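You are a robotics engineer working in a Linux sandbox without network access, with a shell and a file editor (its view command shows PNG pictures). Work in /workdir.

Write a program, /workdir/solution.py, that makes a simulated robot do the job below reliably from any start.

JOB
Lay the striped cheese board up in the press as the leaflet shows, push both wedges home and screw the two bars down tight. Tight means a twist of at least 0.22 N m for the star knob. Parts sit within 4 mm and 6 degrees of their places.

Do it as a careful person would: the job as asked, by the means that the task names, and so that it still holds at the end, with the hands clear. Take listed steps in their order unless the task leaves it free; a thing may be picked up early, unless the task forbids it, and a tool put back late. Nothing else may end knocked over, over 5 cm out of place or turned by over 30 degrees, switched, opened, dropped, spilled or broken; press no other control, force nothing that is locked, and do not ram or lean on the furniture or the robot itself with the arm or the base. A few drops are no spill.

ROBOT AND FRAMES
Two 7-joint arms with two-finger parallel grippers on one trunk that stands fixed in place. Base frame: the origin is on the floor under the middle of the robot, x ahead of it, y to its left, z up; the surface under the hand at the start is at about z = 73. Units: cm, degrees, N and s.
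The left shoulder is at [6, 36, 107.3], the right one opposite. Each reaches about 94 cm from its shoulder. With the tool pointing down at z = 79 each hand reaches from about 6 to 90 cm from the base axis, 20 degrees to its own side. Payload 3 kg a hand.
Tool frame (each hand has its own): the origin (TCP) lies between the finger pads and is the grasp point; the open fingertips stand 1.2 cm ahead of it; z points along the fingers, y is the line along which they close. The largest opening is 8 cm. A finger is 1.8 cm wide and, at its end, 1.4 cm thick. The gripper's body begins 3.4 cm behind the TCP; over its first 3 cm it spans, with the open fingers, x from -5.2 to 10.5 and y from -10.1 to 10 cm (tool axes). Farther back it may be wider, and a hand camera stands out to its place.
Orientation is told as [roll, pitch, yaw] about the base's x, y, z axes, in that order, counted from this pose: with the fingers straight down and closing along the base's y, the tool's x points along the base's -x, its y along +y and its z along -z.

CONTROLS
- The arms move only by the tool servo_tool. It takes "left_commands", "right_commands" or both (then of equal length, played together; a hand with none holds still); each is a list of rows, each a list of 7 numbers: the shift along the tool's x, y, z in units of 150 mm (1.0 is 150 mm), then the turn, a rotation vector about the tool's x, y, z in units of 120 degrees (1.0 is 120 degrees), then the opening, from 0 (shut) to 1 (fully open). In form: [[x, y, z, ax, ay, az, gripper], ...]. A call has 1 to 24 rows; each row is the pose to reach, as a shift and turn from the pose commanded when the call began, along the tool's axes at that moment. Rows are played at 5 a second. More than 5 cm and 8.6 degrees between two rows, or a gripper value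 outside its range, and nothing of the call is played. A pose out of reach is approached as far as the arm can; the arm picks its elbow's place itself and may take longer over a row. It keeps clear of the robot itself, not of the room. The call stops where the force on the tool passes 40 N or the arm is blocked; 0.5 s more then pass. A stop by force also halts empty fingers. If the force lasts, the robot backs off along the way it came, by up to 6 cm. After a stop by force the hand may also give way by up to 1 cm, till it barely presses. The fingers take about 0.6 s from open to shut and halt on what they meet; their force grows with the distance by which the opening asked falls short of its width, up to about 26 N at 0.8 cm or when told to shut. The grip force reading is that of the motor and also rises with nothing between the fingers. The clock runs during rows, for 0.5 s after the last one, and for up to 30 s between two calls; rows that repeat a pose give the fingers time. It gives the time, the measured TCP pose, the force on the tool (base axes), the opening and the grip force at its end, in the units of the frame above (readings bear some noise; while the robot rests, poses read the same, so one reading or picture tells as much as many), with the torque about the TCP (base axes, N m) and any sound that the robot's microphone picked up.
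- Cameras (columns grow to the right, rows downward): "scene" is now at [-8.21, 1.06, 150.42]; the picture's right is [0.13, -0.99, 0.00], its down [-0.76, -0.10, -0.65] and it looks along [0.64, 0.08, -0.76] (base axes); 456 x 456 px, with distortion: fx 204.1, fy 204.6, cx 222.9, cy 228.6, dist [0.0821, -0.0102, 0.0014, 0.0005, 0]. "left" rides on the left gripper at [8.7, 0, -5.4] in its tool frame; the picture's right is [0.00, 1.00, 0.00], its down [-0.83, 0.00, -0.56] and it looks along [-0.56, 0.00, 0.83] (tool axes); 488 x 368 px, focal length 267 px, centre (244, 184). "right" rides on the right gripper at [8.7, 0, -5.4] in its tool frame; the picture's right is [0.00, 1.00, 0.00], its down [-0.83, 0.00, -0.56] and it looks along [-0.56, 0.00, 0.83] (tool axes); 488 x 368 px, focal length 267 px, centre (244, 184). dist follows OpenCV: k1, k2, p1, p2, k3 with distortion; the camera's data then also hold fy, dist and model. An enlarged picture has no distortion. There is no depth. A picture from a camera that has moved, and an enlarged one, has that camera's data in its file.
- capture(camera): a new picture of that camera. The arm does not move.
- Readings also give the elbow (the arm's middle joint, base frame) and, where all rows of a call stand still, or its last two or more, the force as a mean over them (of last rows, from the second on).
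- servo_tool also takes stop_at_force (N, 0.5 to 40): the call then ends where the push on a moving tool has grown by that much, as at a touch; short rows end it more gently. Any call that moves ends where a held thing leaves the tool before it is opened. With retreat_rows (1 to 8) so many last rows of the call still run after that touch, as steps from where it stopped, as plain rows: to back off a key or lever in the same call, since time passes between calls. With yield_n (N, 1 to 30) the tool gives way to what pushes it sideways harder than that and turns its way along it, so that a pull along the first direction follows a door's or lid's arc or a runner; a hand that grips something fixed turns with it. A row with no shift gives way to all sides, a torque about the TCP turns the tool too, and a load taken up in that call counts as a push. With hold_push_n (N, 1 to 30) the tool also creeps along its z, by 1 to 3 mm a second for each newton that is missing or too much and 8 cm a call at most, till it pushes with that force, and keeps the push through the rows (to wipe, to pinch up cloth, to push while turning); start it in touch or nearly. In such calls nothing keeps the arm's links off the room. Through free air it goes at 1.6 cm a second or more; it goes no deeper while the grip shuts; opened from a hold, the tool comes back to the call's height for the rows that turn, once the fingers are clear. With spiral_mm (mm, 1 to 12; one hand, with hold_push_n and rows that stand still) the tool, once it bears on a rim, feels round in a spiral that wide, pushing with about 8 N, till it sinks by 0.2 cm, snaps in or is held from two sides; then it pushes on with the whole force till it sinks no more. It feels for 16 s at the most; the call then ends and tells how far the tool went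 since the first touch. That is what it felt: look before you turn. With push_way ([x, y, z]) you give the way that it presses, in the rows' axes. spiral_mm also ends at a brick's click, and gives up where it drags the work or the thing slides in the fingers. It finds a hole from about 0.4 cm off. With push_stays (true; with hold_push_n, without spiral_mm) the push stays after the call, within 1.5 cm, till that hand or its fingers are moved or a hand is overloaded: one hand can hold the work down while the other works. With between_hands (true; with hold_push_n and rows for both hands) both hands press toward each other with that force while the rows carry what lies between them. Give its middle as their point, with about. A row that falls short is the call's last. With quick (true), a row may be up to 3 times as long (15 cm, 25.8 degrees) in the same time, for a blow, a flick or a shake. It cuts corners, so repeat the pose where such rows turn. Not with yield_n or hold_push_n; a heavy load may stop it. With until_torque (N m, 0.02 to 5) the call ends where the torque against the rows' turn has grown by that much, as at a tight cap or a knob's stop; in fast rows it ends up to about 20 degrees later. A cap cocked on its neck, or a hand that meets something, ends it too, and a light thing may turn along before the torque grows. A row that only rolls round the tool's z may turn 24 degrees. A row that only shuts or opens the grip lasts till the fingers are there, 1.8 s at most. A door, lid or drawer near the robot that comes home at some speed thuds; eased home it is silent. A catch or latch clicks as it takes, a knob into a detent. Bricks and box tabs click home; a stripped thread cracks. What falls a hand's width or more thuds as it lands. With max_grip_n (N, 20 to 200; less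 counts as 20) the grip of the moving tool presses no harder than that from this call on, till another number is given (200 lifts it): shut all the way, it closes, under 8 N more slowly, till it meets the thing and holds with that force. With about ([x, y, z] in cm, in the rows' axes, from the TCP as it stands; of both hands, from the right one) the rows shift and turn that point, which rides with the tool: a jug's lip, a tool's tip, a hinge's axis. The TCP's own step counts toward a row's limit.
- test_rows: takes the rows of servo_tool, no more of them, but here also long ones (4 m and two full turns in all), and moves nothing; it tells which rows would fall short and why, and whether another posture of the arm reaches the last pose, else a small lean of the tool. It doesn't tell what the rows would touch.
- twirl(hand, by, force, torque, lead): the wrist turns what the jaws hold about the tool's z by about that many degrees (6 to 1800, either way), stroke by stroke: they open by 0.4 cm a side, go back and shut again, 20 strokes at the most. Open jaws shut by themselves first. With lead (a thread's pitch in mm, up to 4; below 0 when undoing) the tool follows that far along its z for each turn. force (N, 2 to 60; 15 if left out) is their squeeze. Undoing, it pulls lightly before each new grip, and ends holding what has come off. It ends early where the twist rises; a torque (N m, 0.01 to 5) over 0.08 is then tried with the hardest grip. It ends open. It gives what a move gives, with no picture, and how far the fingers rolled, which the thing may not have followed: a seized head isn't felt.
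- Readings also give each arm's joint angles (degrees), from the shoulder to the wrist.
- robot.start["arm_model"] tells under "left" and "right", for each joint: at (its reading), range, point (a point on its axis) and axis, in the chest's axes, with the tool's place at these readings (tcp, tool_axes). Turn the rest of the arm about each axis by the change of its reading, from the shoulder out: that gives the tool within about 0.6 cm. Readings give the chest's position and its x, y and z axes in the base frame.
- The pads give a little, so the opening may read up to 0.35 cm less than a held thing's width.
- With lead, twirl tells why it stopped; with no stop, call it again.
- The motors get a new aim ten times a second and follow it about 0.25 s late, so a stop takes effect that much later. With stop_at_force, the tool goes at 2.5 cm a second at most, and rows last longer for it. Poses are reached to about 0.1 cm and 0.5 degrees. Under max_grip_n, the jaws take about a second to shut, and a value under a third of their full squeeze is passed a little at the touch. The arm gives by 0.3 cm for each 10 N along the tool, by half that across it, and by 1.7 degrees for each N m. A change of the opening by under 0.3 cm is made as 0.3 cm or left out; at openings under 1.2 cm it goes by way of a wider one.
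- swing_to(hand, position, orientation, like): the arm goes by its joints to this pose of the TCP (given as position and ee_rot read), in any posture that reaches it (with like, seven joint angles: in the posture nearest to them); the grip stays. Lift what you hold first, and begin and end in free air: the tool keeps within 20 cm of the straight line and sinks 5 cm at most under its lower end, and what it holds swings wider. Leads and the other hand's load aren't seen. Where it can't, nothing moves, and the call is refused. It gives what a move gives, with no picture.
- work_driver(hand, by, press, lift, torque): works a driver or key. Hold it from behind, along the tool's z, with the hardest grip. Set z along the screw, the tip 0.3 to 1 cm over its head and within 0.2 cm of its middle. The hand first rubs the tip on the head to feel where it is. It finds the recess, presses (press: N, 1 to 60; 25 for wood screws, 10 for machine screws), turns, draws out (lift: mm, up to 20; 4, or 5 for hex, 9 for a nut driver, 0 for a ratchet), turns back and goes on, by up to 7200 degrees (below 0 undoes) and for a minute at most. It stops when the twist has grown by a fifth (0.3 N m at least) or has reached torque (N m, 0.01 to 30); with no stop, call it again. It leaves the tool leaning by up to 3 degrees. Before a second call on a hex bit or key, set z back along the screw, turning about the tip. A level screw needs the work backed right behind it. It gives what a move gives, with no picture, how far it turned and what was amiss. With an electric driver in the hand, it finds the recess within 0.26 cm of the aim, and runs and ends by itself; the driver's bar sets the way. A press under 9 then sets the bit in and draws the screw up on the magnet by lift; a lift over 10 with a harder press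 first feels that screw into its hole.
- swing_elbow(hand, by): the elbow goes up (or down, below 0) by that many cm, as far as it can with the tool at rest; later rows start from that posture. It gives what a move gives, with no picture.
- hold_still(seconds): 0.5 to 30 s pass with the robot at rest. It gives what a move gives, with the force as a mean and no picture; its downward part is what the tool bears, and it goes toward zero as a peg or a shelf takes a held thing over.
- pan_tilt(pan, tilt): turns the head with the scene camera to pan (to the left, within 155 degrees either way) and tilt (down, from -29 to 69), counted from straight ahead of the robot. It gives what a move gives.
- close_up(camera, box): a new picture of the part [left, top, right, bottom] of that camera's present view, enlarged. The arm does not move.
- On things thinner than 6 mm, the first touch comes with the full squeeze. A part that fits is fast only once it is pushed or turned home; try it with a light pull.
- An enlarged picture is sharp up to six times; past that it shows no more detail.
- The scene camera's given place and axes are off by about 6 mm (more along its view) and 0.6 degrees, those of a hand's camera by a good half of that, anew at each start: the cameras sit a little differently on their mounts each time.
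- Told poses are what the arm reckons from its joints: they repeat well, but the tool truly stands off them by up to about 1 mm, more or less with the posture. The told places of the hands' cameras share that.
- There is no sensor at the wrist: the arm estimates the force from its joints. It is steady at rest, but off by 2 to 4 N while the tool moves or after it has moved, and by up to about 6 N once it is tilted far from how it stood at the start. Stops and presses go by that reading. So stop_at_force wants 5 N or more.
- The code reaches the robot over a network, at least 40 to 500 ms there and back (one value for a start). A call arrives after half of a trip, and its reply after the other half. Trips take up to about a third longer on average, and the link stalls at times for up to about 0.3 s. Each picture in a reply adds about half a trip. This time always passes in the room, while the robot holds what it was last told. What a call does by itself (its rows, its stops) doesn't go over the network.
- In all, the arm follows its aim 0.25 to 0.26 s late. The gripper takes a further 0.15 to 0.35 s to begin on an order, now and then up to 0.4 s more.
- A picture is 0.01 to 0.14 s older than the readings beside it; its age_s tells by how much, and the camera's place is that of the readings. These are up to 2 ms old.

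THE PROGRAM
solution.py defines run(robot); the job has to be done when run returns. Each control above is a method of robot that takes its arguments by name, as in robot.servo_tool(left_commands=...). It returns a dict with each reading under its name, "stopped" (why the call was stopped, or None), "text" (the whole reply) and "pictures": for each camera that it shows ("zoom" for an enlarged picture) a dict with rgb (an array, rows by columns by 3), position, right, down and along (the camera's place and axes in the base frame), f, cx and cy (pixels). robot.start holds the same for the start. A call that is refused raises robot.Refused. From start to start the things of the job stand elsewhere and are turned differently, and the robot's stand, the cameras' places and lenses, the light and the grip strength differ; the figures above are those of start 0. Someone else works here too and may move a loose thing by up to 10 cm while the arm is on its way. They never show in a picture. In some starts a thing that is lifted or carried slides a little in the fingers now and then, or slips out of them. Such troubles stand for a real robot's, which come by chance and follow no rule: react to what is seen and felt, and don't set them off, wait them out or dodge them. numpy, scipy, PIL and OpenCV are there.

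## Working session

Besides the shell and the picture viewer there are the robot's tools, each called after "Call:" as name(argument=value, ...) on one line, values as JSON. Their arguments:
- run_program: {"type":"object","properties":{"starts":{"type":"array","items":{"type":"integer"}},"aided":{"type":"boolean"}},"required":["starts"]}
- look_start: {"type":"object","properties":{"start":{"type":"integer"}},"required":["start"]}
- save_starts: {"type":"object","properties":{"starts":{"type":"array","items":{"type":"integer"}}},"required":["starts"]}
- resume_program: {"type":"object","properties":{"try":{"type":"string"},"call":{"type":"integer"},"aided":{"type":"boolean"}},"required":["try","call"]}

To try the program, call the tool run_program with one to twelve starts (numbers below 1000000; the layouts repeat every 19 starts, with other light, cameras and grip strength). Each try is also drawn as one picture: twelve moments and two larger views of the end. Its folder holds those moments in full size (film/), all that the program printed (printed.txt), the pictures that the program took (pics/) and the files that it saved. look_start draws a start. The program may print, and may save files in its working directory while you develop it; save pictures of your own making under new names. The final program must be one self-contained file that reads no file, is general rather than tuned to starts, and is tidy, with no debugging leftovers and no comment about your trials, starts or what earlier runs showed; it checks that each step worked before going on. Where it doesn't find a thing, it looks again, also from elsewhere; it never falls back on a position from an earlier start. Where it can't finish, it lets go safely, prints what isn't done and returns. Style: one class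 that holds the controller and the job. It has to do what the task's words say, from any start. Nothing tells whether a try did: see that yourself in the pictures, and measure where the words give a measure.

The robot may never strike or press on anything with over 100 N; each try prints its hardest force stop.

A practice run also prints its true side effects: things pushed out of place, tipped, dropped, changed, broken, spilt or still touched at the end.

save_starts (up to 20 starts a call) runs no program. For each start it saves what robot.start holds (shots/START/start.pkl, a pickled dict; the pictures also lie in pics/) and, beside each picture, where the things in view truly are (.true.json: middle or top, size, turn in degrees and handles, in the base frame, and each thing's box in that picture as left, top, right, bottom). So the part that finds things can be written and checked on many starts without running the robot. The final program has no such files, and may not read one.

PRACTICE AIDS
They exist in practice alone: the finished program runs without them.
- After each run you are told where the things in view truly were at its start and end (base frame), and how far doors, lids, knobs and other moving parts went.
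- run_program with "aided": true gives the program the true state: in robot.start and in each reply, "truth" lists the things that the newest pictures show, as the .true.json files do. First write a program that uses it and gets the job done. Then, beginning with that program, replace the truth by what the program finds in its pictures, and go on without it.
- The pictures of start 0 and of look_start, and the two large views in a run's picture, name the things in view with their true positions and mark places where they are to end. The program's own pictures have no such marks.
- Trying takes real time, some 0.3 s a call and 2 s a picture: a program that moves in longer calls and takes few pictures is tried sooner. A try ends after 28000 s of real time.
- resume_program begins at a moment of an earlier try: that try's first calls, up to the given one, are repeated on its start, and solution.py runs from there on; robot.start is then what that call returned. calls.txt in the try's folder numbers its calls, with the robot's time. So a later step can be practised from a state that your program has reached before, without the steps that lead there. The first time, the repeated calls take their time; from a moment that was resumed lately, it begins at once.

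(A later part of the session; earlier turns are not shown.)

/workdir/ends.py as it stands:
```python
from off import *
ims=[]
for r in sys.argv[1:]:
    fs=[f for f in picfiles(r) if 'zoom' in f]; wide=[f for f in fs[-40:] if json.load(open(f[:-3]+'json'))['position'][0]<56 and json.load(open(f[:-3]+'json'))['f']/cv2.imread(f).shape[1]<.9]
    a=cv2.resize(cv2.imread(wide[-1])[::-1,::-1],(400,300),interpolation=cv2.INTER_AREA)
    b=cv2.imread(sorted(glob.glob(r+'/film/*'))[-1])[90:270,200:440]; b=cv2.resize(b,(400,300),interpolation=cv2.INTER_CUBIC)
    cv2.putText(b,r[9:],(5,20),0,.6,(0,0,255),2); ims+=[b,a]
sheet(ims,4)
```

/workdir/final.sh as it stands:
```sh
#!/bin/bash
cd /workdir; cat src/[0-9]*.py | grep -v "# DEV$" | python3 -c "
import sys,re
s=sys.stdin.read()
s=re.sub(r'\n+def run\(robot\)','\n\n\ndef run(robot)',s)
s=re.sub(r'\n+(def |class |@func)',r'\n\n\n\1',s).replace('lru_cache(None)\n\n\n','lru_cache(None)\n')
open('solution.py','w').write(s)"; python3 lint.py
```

```bash
cd /workdir && for r in 047 048; do echo == $r; grep -E "drawn|pushed|confirm|down|started|wedge|TROUBLE|STEP|press" runs/${r}_start172/log.txt | sed 's/  */ /g' | cut -c1-150 | head -50; done
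```

```text
== 047
699 drawn [0.01 0.39 1.65] [ 0.3 -1.7 6.1] None
704 pushed left [ 0.02 -0.05 0.05] [ 2.5 -3.9 -3.5] False
712 press left [66.26 6.25 76.88] 0.01 0.74
712 confirm brown [-0.06 0.01 -0.03] [ 0.7 0.37 -0.1 ] 0.77 
712 STEP wedge [ 3.3 -9.8 2.3]
723 inspected wedge [ 84.62 -30.82 76.44] [-0.74 -0.67 0. ] [-0. 0. 1.] 0.89 
743 down -0.03 [ 0.04 -0.03] [ 1.6 -0.7 -1.8] hand): the force on the tool changed by as mu
745 started [-0.04 0.03 -1.46] [-0.1 -2.1 7.4] None
757 wedge 20 [ 0.03 0.01 -0.06] [-7.9 -3.8 19.1]
760 wedge 30 [ 0.04 0.01 -0.06] [-12.4 -6.5 29.8]
768 press right [66.27 6.29 76.88] -0.01 0.68
768 confirm wedge [-0.04 0.04 -0.02] [-0. -0. -0.32] 0.68 
768 STEP wedge [-3.3 -9.8 2.3]
775 inspected wedge [ 94.41 -25.91 76.35] [ 0.04 1. -0. ] [0. 0. 1.] 0.6 
817 inspected wedge [ 60.1 -18.03 76.52] [ 1. 0. -0.] [0. 0. 1.] 0.85 
842 down -0.06 [-0.01 -0.07] [ 0.6 -1.2 -6.2] hand): the force on the tool changed by as mu
845 started [ 0.08 0.11 -1.43] [-5.2 -4.8 8.1] None
856 wedge 20 [ 0.07 0.03 -0.07] [-8.4 -6.5 20.6]
859 wedge 30 [ 0.08 0.02 -0.08] [-12.3 -9.1 30.7]
867 press right [66.26 6.31 76.88] 0.03 0.69
867 confirm wedge [ 0.06 0.04 -0.05] [-0. -0. 0.11] 0.74 
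== 048
715 STEP wedge [ 3.3 -9.8 2.3]
721 inspected wedge [ 84.61 -30.82 76.47] [-0.74 -0.67 0. ] [-0. 0. 1.] 0.87 
742 down 0.71 [0.06 0.03] [ 0.8 -1.2 -0.8] and): the force on the tool changed by as muc
750 down 0.7 [ 0.07 -0.03] [ 0.5 0.1 -0.6] hand): the force on the tool changed by as mu
757 down 0.22 [-0.04 -0.07] [ 0.5 0.3 -1.1] hand): the force on the tool changed by as mu
759 started [ 0.04 0.21 -1.65] [-1.2 0.5 6.3] None
771 wedge 20 [ 0.05 0.02 -0.05] [-6.9 -5. 20.6]
774 wedge 30 [ 0.06 0.02 -0.05] [-10.8 -7.4 30. ]
782 press right [66.23 6.3 76.88] 0.04 0.7
782 confirm wedge [ 0.06 -0.1 -0.1 ] [-0. -0. -0.23] 0.62 
782 STEP wedge [-3.3 -9.8 2.3]
789 inspected wedge [ 94.42 -25.91 76.44] [0.05 1. 0. ] [ 0. -0. 1.] 0.84 
830 inspected wedge [ 60.04 -18.01 76.44] [ 1. -0. 0.] [-0. 0. 1.] 0.79 
855 down 0.01 [ 0.03 -0. ] [ 1. -1.6 -0.8] hand): the force on the tool changed by as mu
857 started [ 0.02 0.04 -1.52] [-3. -1.6 7.7] None
868 wedge 20 [ 0.04 -0.01 -0.04] [-8.6 -5.8 20.4]
871 wedge 30 [ 0.05 -0.01 -0.05] [-11.6 -7.9 28.6]
879 press right [66.25 6.3 76.88] 0.04 0.69
879 confirm wedge [ 0.01 0.04 -0.04] [-0. -0. -0.15] 0.65 
```

```bash
cd /workdir && ./final.sh; cp -r src src_049; md5sum solution.py; wc solution.py; grep -n -E "DEV|truth|open\(|pickle|self\.log" solution.py; diff solution.py final_041.py | wc -l; awk 'length>100' solution.py | wc -l
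```

```text
ARGS 2087 patience
ARGS 2172 patience
ARGS 2196 patience
unused ['__init__']
long []
7e7187e1c5df739cf5954e98f0c8cdda  solution.py
  2215  13587 115273 solution.py
45
0
```

Call:
run_program(starts=[174,175,176,178,179,182,183,191])

```text
start 174: the program ran to its end; ended at 2254 s after 1061 calls; force stops 0; side effects: none; picture: runs/049_start174/film.png
truly, at the start (base frame, cm): brown hardwood strip middle [68.5, 18.8, 75.3], turned -91.0 degrees; cream hardwood strip middle [44.2, -16.6, 74.1], turned -4.0 degrees; red hardwood strip middle [69.1, 28.0, 75.3], turned -90.0 degrees; cream hardwood strip middle [68.5, 23.4, 75.3], turned -91.0 degrees; orange hardwood strip middle [68.8, -16.4, 75.3], turned -89.0 degrees; brown hardwood strip middle [69.1, -30.2, 75.3], turned -90.0 degrees; orange hardwood strip middle [68.5, 37.2, 75.3], turned -91.0 degrees; cream hardwood strip middle [68.8, -21.0, 75.3], turned -89.0 degrees; red hardwood strip middle [69.1, -34.8, 75.3], turned -90.0 degrees; cream hardwood strip middle [68.5, 41.8, 75.3], turned -91.0 degrees; brown hardwood strip middle [68.8, 32.6, 75.3], turned -89.0 degrees; oak wedge middle [81.1, -25.2, 76.5], turned 112.0 degrees; oak wedge middle [84.0, -38.4, 76.5], turned -79.0 degrees; clamping bar middle [53.0, 31.2, 75.4], turned -90.0 degrees; clamping bar middle [53.0, -28.8, 75.4], turned -90.0 degrees; star knob middle [93.7, 40.3, 75.3], turned -53.0 degrees
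truly, at the end (base frame, cm): brown hardwood strip middle [66.1, -5.8, 78.0], turned -90.0 degrees; cream hardwood strip middle [66.1, -4.0, 78.0], turned -90.0 degrees; red hardwood strip middle [66.1, -2.6, 78.0], turned -90.0 degrees; cream hardwood strip middle [66.1, 9.6, 78.0], turned -90.0 degrees; orange hardwood strip middle [66.1, 0.6, 78.0], turned -90.0 degrees; brown hardwood strip middle [66.1, 2.8, 78.0], turned -90.0 degrees; orange hardwood strip middle [66.2, 5.0, 78.0], turned -90.0 degrees; cream hardwood strip middle [66.1, 6.8, 78.0], turned -90.0 degrees; red hardwood strip middle [66.2, 8.2, 78.0], turned -90.0 degrees; cream hardwood strip middle [66.1, -1.2, 78.0], turned -90.0 degrees; brown hardwood strip middle [66.1, 11.4, 78.0], turned -90.0 degrees; oak wedge middle [62.8, -8.5, 79.2], turned -90.0 degrees; oak wedge middle [69.4, -8.5, 79.2], turned -90.0 degrees; clamping bar middle [74.3, 1.2, 80.3], turned -91.0 degrees; clamping bar middle [57.8, 1.4, 80.3], turned -90.0 degrees; star knob middle [57.8, -10.9, 82.6], turned -1.0 degrees
Trying again: the red is not where it was
Trying again: stopped in row 5 (left hand): the held thing left the tool; the commanded pose is now the measured one
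Trying again: stopped in row 4 (right hand): the held thing left the tool; the commanded pose is now the measured one

start 175: the program ran to its end; ended at 2435 s after 1007 calls; force stops 0; side effects: none; picture: runs/049_start175/film.png
truly, at the start (base frame, cm): brown hardwood strip middle [68.5, 13.8, 75.3], turned -91.0 degrees; cream hardwood strip middle [68.8, -30.6, 75.3], turned -89.0 degrees; red hardwood strip middle [69.1, 23.0, 75.3], turned -90.0 degrees; cream hardwood strip middle [68.5, 18.4, 75.3], turned -91.0 degrees; orange hardwood strip middle [45.7, -23.9, 74.1], turned 4.0 degrees; brown hardwood strip middle [69.1, -35.2, 75.3], turned -90.0 degrees; orange hardwood strip middle [68.5, 32.2, 75.3], turned -91.0 degrees; cream hardwood strip middle [68.8, -26.0, 75.3], turned -89.0 degrees; red hardwood strip middle [78.0, -41.4, 75.3], turned 95.0 degrees; cream hardwood strip middle [68.5, 36.8, 75.3], turned -91.0 degrees; brown hardwood strip middle [68.8, 27.6, 75.3], turned -89.0 degrees; oak wedge middle [81.9, -48.4, 76.5], turned -123.0 degrees; oak wedge middle [92.6, -29.8, 76.5], turned 34.0 degrees; clamping bar middle [51.7, 24.9, 75.4], turned -102.0 degrees; clamping bar middle [53.0, -33.8, 75.4], turned -90.0 degrees; star knob middle [90.6, 29.9, 75.3], turned -96.0 degrees
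truly, at the end (base frame, cm): brown hardwood strip middle [66.1, -11.0, 78.0], turned -91.0 degrees; cream hardwood strip middle [66.1, -6.4, 78.0], turned -91.0 degrees; red hardwood strip middle [66.1, 3.0, 78.0], turned -91.0 degrees; cream hardwood strip middle [66.2, 4.4, 78.0], turned -91.0 degrees; orange hardwood strip middle [66.1, -4.6, 78.0], turned -91.0 degrees; brown hardwood strip middle [66.2, 6.2, 78.0], turned -91.0 degrees; orange hardwood strip middle [66.1, -0.2, 78.0], turned -91.0 degrees; cream hardwood strip middle [66.1, 1.6, 78.0], turned -91.0 degrees; red hardwood strip middle [66.1, -7.8, 78.0], turned 89.0 degrees; cream hardwood strip middle [66.1, -9.2, 78.0], turned -91.0 degrees; brown hardwood strip middle [66.0, -2.4, 78.0], turned -91.0 degrees; oak wedge middle [69.3, -13.7, 79.2], turned -90.0 degrees; oak wedge middle [62.7, -13.6, 79.2], turned -91.0 degrees; clamping bar middle [74.2, -3.9, 80.3], turned -91.0 degrees; clamping bar middle [57.9, -3.7, 80.3], turned -91.0 degrees; star knob middle [58.0, 8.4, 82.6], turned 147.0 degrees
Trying again: the brown is not where it was

start 176: the program ran to its end; ended at 3236 s after 1333 calls; force stops 0; side effects: none; picture: runs/049_start176/film.png
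truly, at the start (base frame, cm): brown hardwood strip middle [68.5, 23.8, 75.3], turned -91.0 degrees; cream hardwood strip middle [68.8, -20.6, 75.3], turned -89.0 degrees; red hardwood strip middle [69.1, 33.0, 75.3], turned -90.0 degrees; cream hardwood strip middle [43.1, 36.6, 74.1], turned 169.0 degrees; orange hardwood strip middle [68.8, -11.4, 75.3], turned -89.0 degrees; brown hardwood strip middle [69.1, -25.2, 75.3], turned -90.0 degrees; orange hardwood strip middle [68.5, 42.2, 75.3], turned -91.0 degrees; cream hardwood strip middle [68.8, -16.0, 75.3], turned -89.0 degrees; red hardwood strip middle [69.1, -29.8, 75.3], turned -90.0 degrees; cream hardwood strip middle [72.0, 50.8, 75.3], turned -89.0 degrees; brown hardwood strip middle [68.8, 37.6, 75.3], turned -89.0 degrees; oak wedge middle [93.8, -26.0, 76.5], turned 54.0 degrees; oak wedge middle [85.4, -37.0, 76.5], turned -139.0 degrees; clamping bar middle [53.0, 36.2, 75.4], turned -90.0 degrees; clamping bar middle [53.0, -23.8, 75.4], turned -90.0 degrees; star knob middle [94.4, 32.9, 75.3], turned -26.0 degrees
truly, at the end (base frame, cm): brown hardwood strip middle [66.3, -1.0, 78.0], turned -90.0 degrees; cream hardwood strip middle [66.3, 11.6, 78.0], turned -90.0 degrees; red hardwood strip middle [66.2, 13.0, 78.0], turned -90.0 degrees; cream hardwood strip middle [66.3, 0.8, 78.0], turned -90.0 degrees; orange hardwood strip middle [66.2, 5.4, 78.0], turned -90.0 degrees; brown hardwood strip middle [66.3, 7.6, 78.0], turned -90.0 degrees; orange hardwood strip middle [66.2, 9.8, 78.0], turned -90.0 degrees; cream hardwood strip middle [66.2, 14.4, 78.0], turned -90.0 degrees; red hardwood strip middle [66.3, 2.2, 78.0], turned -90.0 degrees; cream hardwood strip middle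 [66.3, 3.6, 78.0], turned -90.0 degrees; brown hardwood strip middle [66.2, 16.2, 78.0], turned -90.0 degrees; oak wedge middle [63.0, -3.6, 79.2], turned -90.0 degrees; oak wedge middle [69.6, -3.6, 79.2], turned -89.0 degrees; clamping bar middle [58.0, 6.1, 80.3], turned -90.0 degrees; clamping bar middle [74.4, 6.2, 80.3], turned -90.0 degrees; star knob middle [58.1, -6.1, 82.6], turned -2.0 degrees

start 178: the program ran to its end; ended at 2087 s after 984 calls; force stops 0; side effects: none; picture: runs/049_start178/film.png
truly, at the start (base frame, cm): brown hardwood strip middle [68.5, 23.8, 75.3], turned -91.0 degrees; cream hardwood strip middle [76.5, -22.9, 75.3], turned -90.0 degrees; red hardwood strip middle [69.1, 33.0, 75.3], turned -90.0 degrees; cream hardwood strip middle [68.5, 28.4, 75.3], turned -91.0 degrees; orange hardwood strip middle [68.8, -11.4, 75.3], turned -89.0 degrees; brown hardwood strip middle [74.4, -35.9, 75.3], turned -92.0 degrees; orange hardwood strip middle [68.5, 42.2, 75.3], turned -91.0 degrees; cream hardwood strip middle [68.8, -16.0, 75.3], turned -89.0 degrees; red hardwood strip middle [69.1, -29.8, 75.3], turned -90.0 degrees; cream hardwood strip middle [68.5, 46.8, 75.3], turned -91.0 degrees; brown hardwood strip middle [68.8, 37.6, 75.3], turned -89.0 degrees; oak wedge middle [85.6, -29.8, 76.5], turned -83.0 degrees; oak wedge middle [92.7, -27.0, 76.5], turned -60.0 degrees; clamping bar middle [53.0, 36.2, 75.4], turned -90.0 degrees; clamping bar middle [44.1, -23.5, 75.1], turned -136.0 degrees; star knob middle [90.3, 36.5, 75.3], turned 14.0 degrees
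truly, at the end (base frame, cm): brown hardwood strip middle [66.2, 7.8, 78.0], turned -90.0 degrees; cream hardwood strip middle [66.3, 1.0, 78.0], turned -90.0 degrees; red hardwood strip middle [66.2, 13.2, 78.0], turned -90.0 degrees; cream hardwood strip middle [66.3, 14.6, 78.0], turned -90.0 degrees; orange hardwood strip middle [66.2, 5.6, 78.0], turned -90.0 degrees; brown hardwood strip middle [66.2, -0.8, 78.0], turned 90.0 degrees; orange hardwood strip middle [66.3, 10.0, 78.0], turned -90.0 degrees; cream hardwood strip middle [66.3, 11.8, 78.0], turned -90.0 degrees; red hardwood strip middle [66.3, 2.4, 78.0], turned -90.0 degrees; cream hardwood strip middle [66.3, 3.8, 78.0], turned -90.0 degrees; brown hardwood strip middle [66.2, 16.4, 78.0], turned -90.0 degrees; oak wedge middle [69.6, -3.4, 79.2], turned -90.0 degrees; oak wedge middle [63.0, -3.4, 79.2], turned -90.0 degrees; clamping bar middle [74.3, 6.4, 80.3], turned -90.0 degrees; clamping bar middle [58.0, 6.4, 80.3], turned -90.0 degrees; star knob middle [58.0, 18.5, 82.6], turned -49.0 degrees
Trying again: the brown is not where it was

start 179: the program ran to its end; ended at 2181 s after 997 calls; force stops 0; side effects: none; picture: runs/049_start179/film.png
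truly, at the start (base frame, cm): brown hardwood strip middle [45.7, 26.4, 74.1], turned -2.0 degrees; cream hardwood strip middle [68.8, -20.6, 75.3], turned -89.0 degrees; red hardwood strip middle [69.1, 33.0, 75.3], turned -90.0 degrees; cream hardwood strip middle [68.5, 28.4, 75.3], turned -91.0 degrees; orange hardwood strip middle [68.8, -11.4, 75.3], turned -89.0 degrees; brown hardwood strip middle [67.1, -29.6, 75.3], turned -87.0 degrees; orange hardwood strip middle [68.5, 42.2, 75.3], turned -91.0 degrees; cream hardwood strip middle [68.8, -16.0, 75.3], turned -89.0 degrees; red hardwood strip middle [44.4, -15.6, 74.1], turned 5.0 degrees; cream hardwood strip middle [68.5, 46.8, 75.3], turned -91.0 degrees; brown hardwood strip middle [68.8, 37.6, 75.3], turned -89.0 degrees; oak wedge middle [83.4, -36.7, 76.5], turned 69.0 degrees; oak wedge middle [84.2, -23.2, 76.5], turned -80.0 degrees; clamping bar middle [53.0, 36.2, 75.4], turned -90.0 degrees; clamping bar middle [53.0, -23.8, 75.4], turned -90.0 degrees; star knob middle [94.4, 36.9, 75.3], turned -136.0 degrees
truly, at the end (base frame, cm): brown hardwood strip middle [66.3, -0.9, 78.0], turned 90.0 degrees; cream hardwood strip middle [66.3, 3.7, 78.0], turned -90.0 degrees; red hardwood strip middle [66.1, 13.1, 78.0], turned -90.0 degrees; cream hardwood strip middle [66.2, 14.5, 78.0], turned -90.0 degrees; orange hardwood strip middle [66.2, 5.5, 78.0], turned -90.0 degrees; brown hardwood strip middle [66.2, 7.7, 78.0], turned -90.0 degrees; orange hardwood strip middle [66.1, 9.9, 78.0], turned -90.0 degrees; cream hardwood strip middle [66.1, 11.7, 78.0], turned -90.0 degrees; red hardwood strip middle [66.2, 2.3, 78.0], turned -90.0 degrees; cream hardwood strip middle [66.3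, 0.9, 78.0], turned -90.0 degrees; brown hardwood strip middle [66.3, 16.3, 78.0], turned -90.0 degrees; oak wedge middle [63.0, -3.6, 79.2], turned -90.0 degrees; oak wedge middle [69.6, -3.6, 79.2], turned -90.0 degrees; clamping bar middle [57.9, 6.1, 80.3], turned -90.0 degrees; clamping bar middle [74.3, 6.2, 80.3], turned -90.0 degrees; star knob middle [58.0, 18.4, 82.6], turned -90.0 degrees
Trying again: the orange is not where it was
Trying again: stopped in row 16 (right hand): the held thing left the tool; the commanded pose is now the measured one

start 182: the program ran to its end; ended at 2435 s after 1066 calls; force stops 0; side effects: none; picture: runs/049_start182/film.png
truly, at the start (base frame, cm): brown hardwood strip middle [68.5, 23.8, 75.3], turned -91.0 degrees; cream hardwood strip middle [68.8, -20.6, 75.3], turned -89.0 degrees; red hardwood strip middle [69.1, 33.0, 75.3], turned -90.0 degrees; cream hardwood strip middle [68.5, 28.4, 75.3], turned -91.0 degrees; orange hardwood strip middle [68.8, -11.4, 75.3], turned -89.0 degrees; brown hardwood strip middle [69.1, -25.2, 75.3], turned -90.0 degrees; orange hardwood strip middle [68.5, 42.2, 75.3], turned -91.0 degrees; cream hardwood strip middle [68.8, -16.0, 75.3], turned -89.0 degrees; red hardwood strip middle [68.8, -31.4, 75.3], turned -105.0 degrees; cream hardwood strip middle [68.5, 46.8, 75.3], turned -91.0 degrees; brown hardwood strip middle [68.8, 37.6, 75.3], turned -89.0 degrees; oak wedge middle [87.4, -36.1, 76.5], turned 44.0 degrees; oak wedge middle [85.2, -23.0, 76.5], turned -3.0 degrees; clamping bar middle [46.9, 35.6, 75.2], turned 113.0 degrees; clamping bar middle [46.2, -16.4, 75.0], turned -102.0 degrees; star knob middle [91.9, 41.5, 75.3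], turned 99.0 degrees
truly, at the end (base frame, cm): brown hardwood strip middle [66.2, -0.9, 78.0], turned -90.0 degrees; cream hardwood strip middle [66.3, 3.7, 78.0], turned -90.0 degrees; red hardwood strip middle [66.1, 13.1, 78.0], turned -90.0 degrees; cream hardwood strip middle [66.2, 14.5, 78.0], turned -90.0 degrees; orange hardwood strip middle [66.2, 5.5, 78.0], turned -90.0 degrees; brown hardwood strip middle [66.1, 7.7, 78.0], turned -90.0 degrees; orange hardwood strip middle [66.2, 9.9, 78.0], turned -90.0 degrees; cream hardwood strip middle [66.2, 11.7, 78.0], turned -90.0 degrees; red hardwood strip middle [66.3, 2.3, 78.0], turned -90.0 degrees; cream hardwood strip middle [66.2, 0.9, 78.0], turned -90.0 degrees; brown hardwood strip middle [66.2, 16.3, 78.0], turned -90.0 degrees; oak wedge middle [62.9, -3.5, 79.2], turned -90.0 degrees; oak wedge middle [69.5, -3.6, 79.2], turned -90.0 degrees; clamping bar middle [74.3, 6.2, 80.3], turned 90.0 degrees; clamping bar middle [57.9, 6.2, 80.3], turned -90.0 degrees; star knob middle [74.4, -6.0, 82.6], turned -1.0 degrees

start 183: the program ran to its end; ended at 2250 s after 1004 calls; force stops 0; side effects: none; picture: runs/049_start183/film.png
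truly, at the start (base frame, cm): brown hardwood strip middle [68.5, 23.8, 75.3], turned -91.0 degrees; cream hardwood strip middle [68.8, -20.6, 75.3], turned -89.0 degrees; red hardwood strip middle [69.1, 33.0, 75.3], turned -90.0 degrees; cream hardwood strip middle [50.1, 39.4, 75.3], turned 152.0 degrees; orange hardwood strip middle [68.8, -11.4, 75.3], turned -89.0 degrees; brown hardwood strip middle [55.3, -27.3, 75.3], turned -180.0 degrees; orange hardwood strip middle [68.5, 42.2, 75.3], turned -91.0 degrees; cream hardwood strip middle [68.8, -16.0, 75.3], turned -89.0 degrees; red hardwood strip middle [69.1, -29.8, 75.3], turned -90.0 degrees; cream hardwood strip middle [68.5, 46.8, 75.3], turned -91.0 degrees; brown hardwood strip middle [68.8, 37.6, 75.3], turned -89.0 degrees; oak wedge middle [85.2, -29.2, 76.5], turned -117.0 degrees; oak wedge middle [93.4, -27.1, 76.5], turned 136.0 degrees; clamping bar middle [43.1, 13.6, 75.0], turned -126.0 degrees; clamping bar middle [43.3, -18.8, 74.2], turned 100.0 degrees; star knob middle [91.8, 46.2, 75.3], turned 158.0 degrees
truly, at the end (base frame, cm): brown hardwood strip middle [66.2, -0.9, 78.0], turned -90.0 degrees; cream hardwood strip middle [66.1, 3.7, 78.0], turned -90.0 degrees; red hardwood strip middle [66.1, 13.1, 78.0], turned -90.0 degrees; cream hardwood strip middle [66.2, 0.9, 78.0], turned -90.0 degrees; orange hardwood strip middle [66.1, 5.5, 78.0], turned -90.0 degrees; brown hardwood strip middle [66.1, 7.7, 78.0], turned 90.0 degrees; orange hardwood strip middle [66.2, 9.9, 78.0], turned -90.0 degrees; cream hardwood strip middle [66.1, 11.7, 78.0], turned -90.0 degrees; red hardwood strip middle [66.1, 2.3, 78.0], turned -90.0 degrees; cream hardwood strip middle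 [66.1, 14.5, 78.0], turned -90.0 degrees; brown hardwood strip middle [66.1, 16.3, 78.0], turned -90.0 degrees; oak wedge middle [69.5, -3.6, 79.2], turned -90.0 degrees; oak wedge middle [62.9, -3.5, 79.2], turned -90.0 degrees; clamping bar middle [74.3, 6.1, 80.3], turned -90.0 degrees; clamping bar middle [58.0, 6.2, 80.3], turned 89.0 degrees; star knob middle [74.4, -6.0, 82.6], turned -121.0 degrees
Trying again: the fingers find no room round the knob
Trying again: the fingers find no room round the knob

start 191: the program ran to its end; ended at 2075 s after 959 calls; force stops 0; side effects: none; picture: runs/049_start191/film.png
truly, at the start (base frame, cm): brown hardwood strip middle [68.5, 23.8, 75.3], turned -91.0 degrees; cream hardwood strip middle [68.8, -20.6, 75.3], turned -89.0 degrees; red hardwood strip middle [69.1, 33.0, 75.3], turned -90.0 degrees; cream hardwood strip middle [68.5, 28.4, 75.3], turned -91.0 degrees; orange hardwood strip middle [68.8, -11.4, 75.3], turned -89.0 degrees; brown hardwood strip middle [69.1, -25.2, 75.3], turned -90.0 degrees; orange hardwood strip middle [68.5, 42.2, 75.3], turned -91.0 degrees; cream hardwood strip middle [68.8, -16.0, 75.3], turned -89.0 degrees; red hardwood strip middle [69.1, -29.8, 75.3], turned -90.0 degrees; cream hardwood strip middle [44.8, 39.2, 74.9], turned 140.0 degrees; brown hardwood strip middle [68.8, 37.6, 75.3], turned -89.0 degrees; oak wedge middle [94.4, -26.0, 76.5], turned 87.0 degrees; oak wedge middle [84.7, -30.9, 76.5], turned -138.0 degrees; clamping bar middle [46.4, 13.9, 75.1], turned 72.0 degrees; clamping bar middle [53.1, -34.9, 75.4], turned 173.0 degrees; star knob middle [91.6, 31.3, 75.3], turned 99.0 degrees
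truly, at the end (base frame, cm): brown hardwood strip middle [65.9, -0.9, 78.0], turned -90.0 degrees; cream hardwood strip middle [66.0, 11.7, 78.0], turned -90.0 degrees; red hardwood strip middle [65.9, 13.1, 78.0], turned -90.0 degrees; cream hardwood strip middle [66.0, 14.5, 78.0], turned -90.0 degrees; orange hardwood strip middle [66.0, 5.5, 78.0], turned -90.0 degrees; brown hardwood strip middle [66.0, 7.7, 78.0], turned -90.0 degrees; orange hardwood strip middle [66.0, 9.9, 78.0], turned -90.0 degrees; cream hardwood strip middle [66.0, 3.7, 78.0], turned -90.0 degrees; red hardwood strip middle [65.9, 2.3, 78.0], turned -90.0 degrees; cream hardwood strip middle [66.0, 0.9, 78.0], turned -90.0 degrees; brown hardwood strip middle [66.0, 16.3, 78.0], turned -90.0 degrees; oak wedge middle [62.6, -3.5, 79.2], turned -91.0 degrees; oak wedge middle [69.2, -3.6, 79.2], turned -90.0 degrees; clamping bar middle [57.7, 6.2, 80.3], turned 90.0 degrees; clamping bar middle [74.1, 6.3, 80.3], turned -90.0 degrees; star knob middle [57.9, 18.5, 82.6], turned 91.0 degrees
```

```bash
cd /workdir && python3 ends.py runs/049_* && md5sum solution.py
```

```text
7e7187e1c5df739cf5954e98f0c8cdda  solution.py
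```

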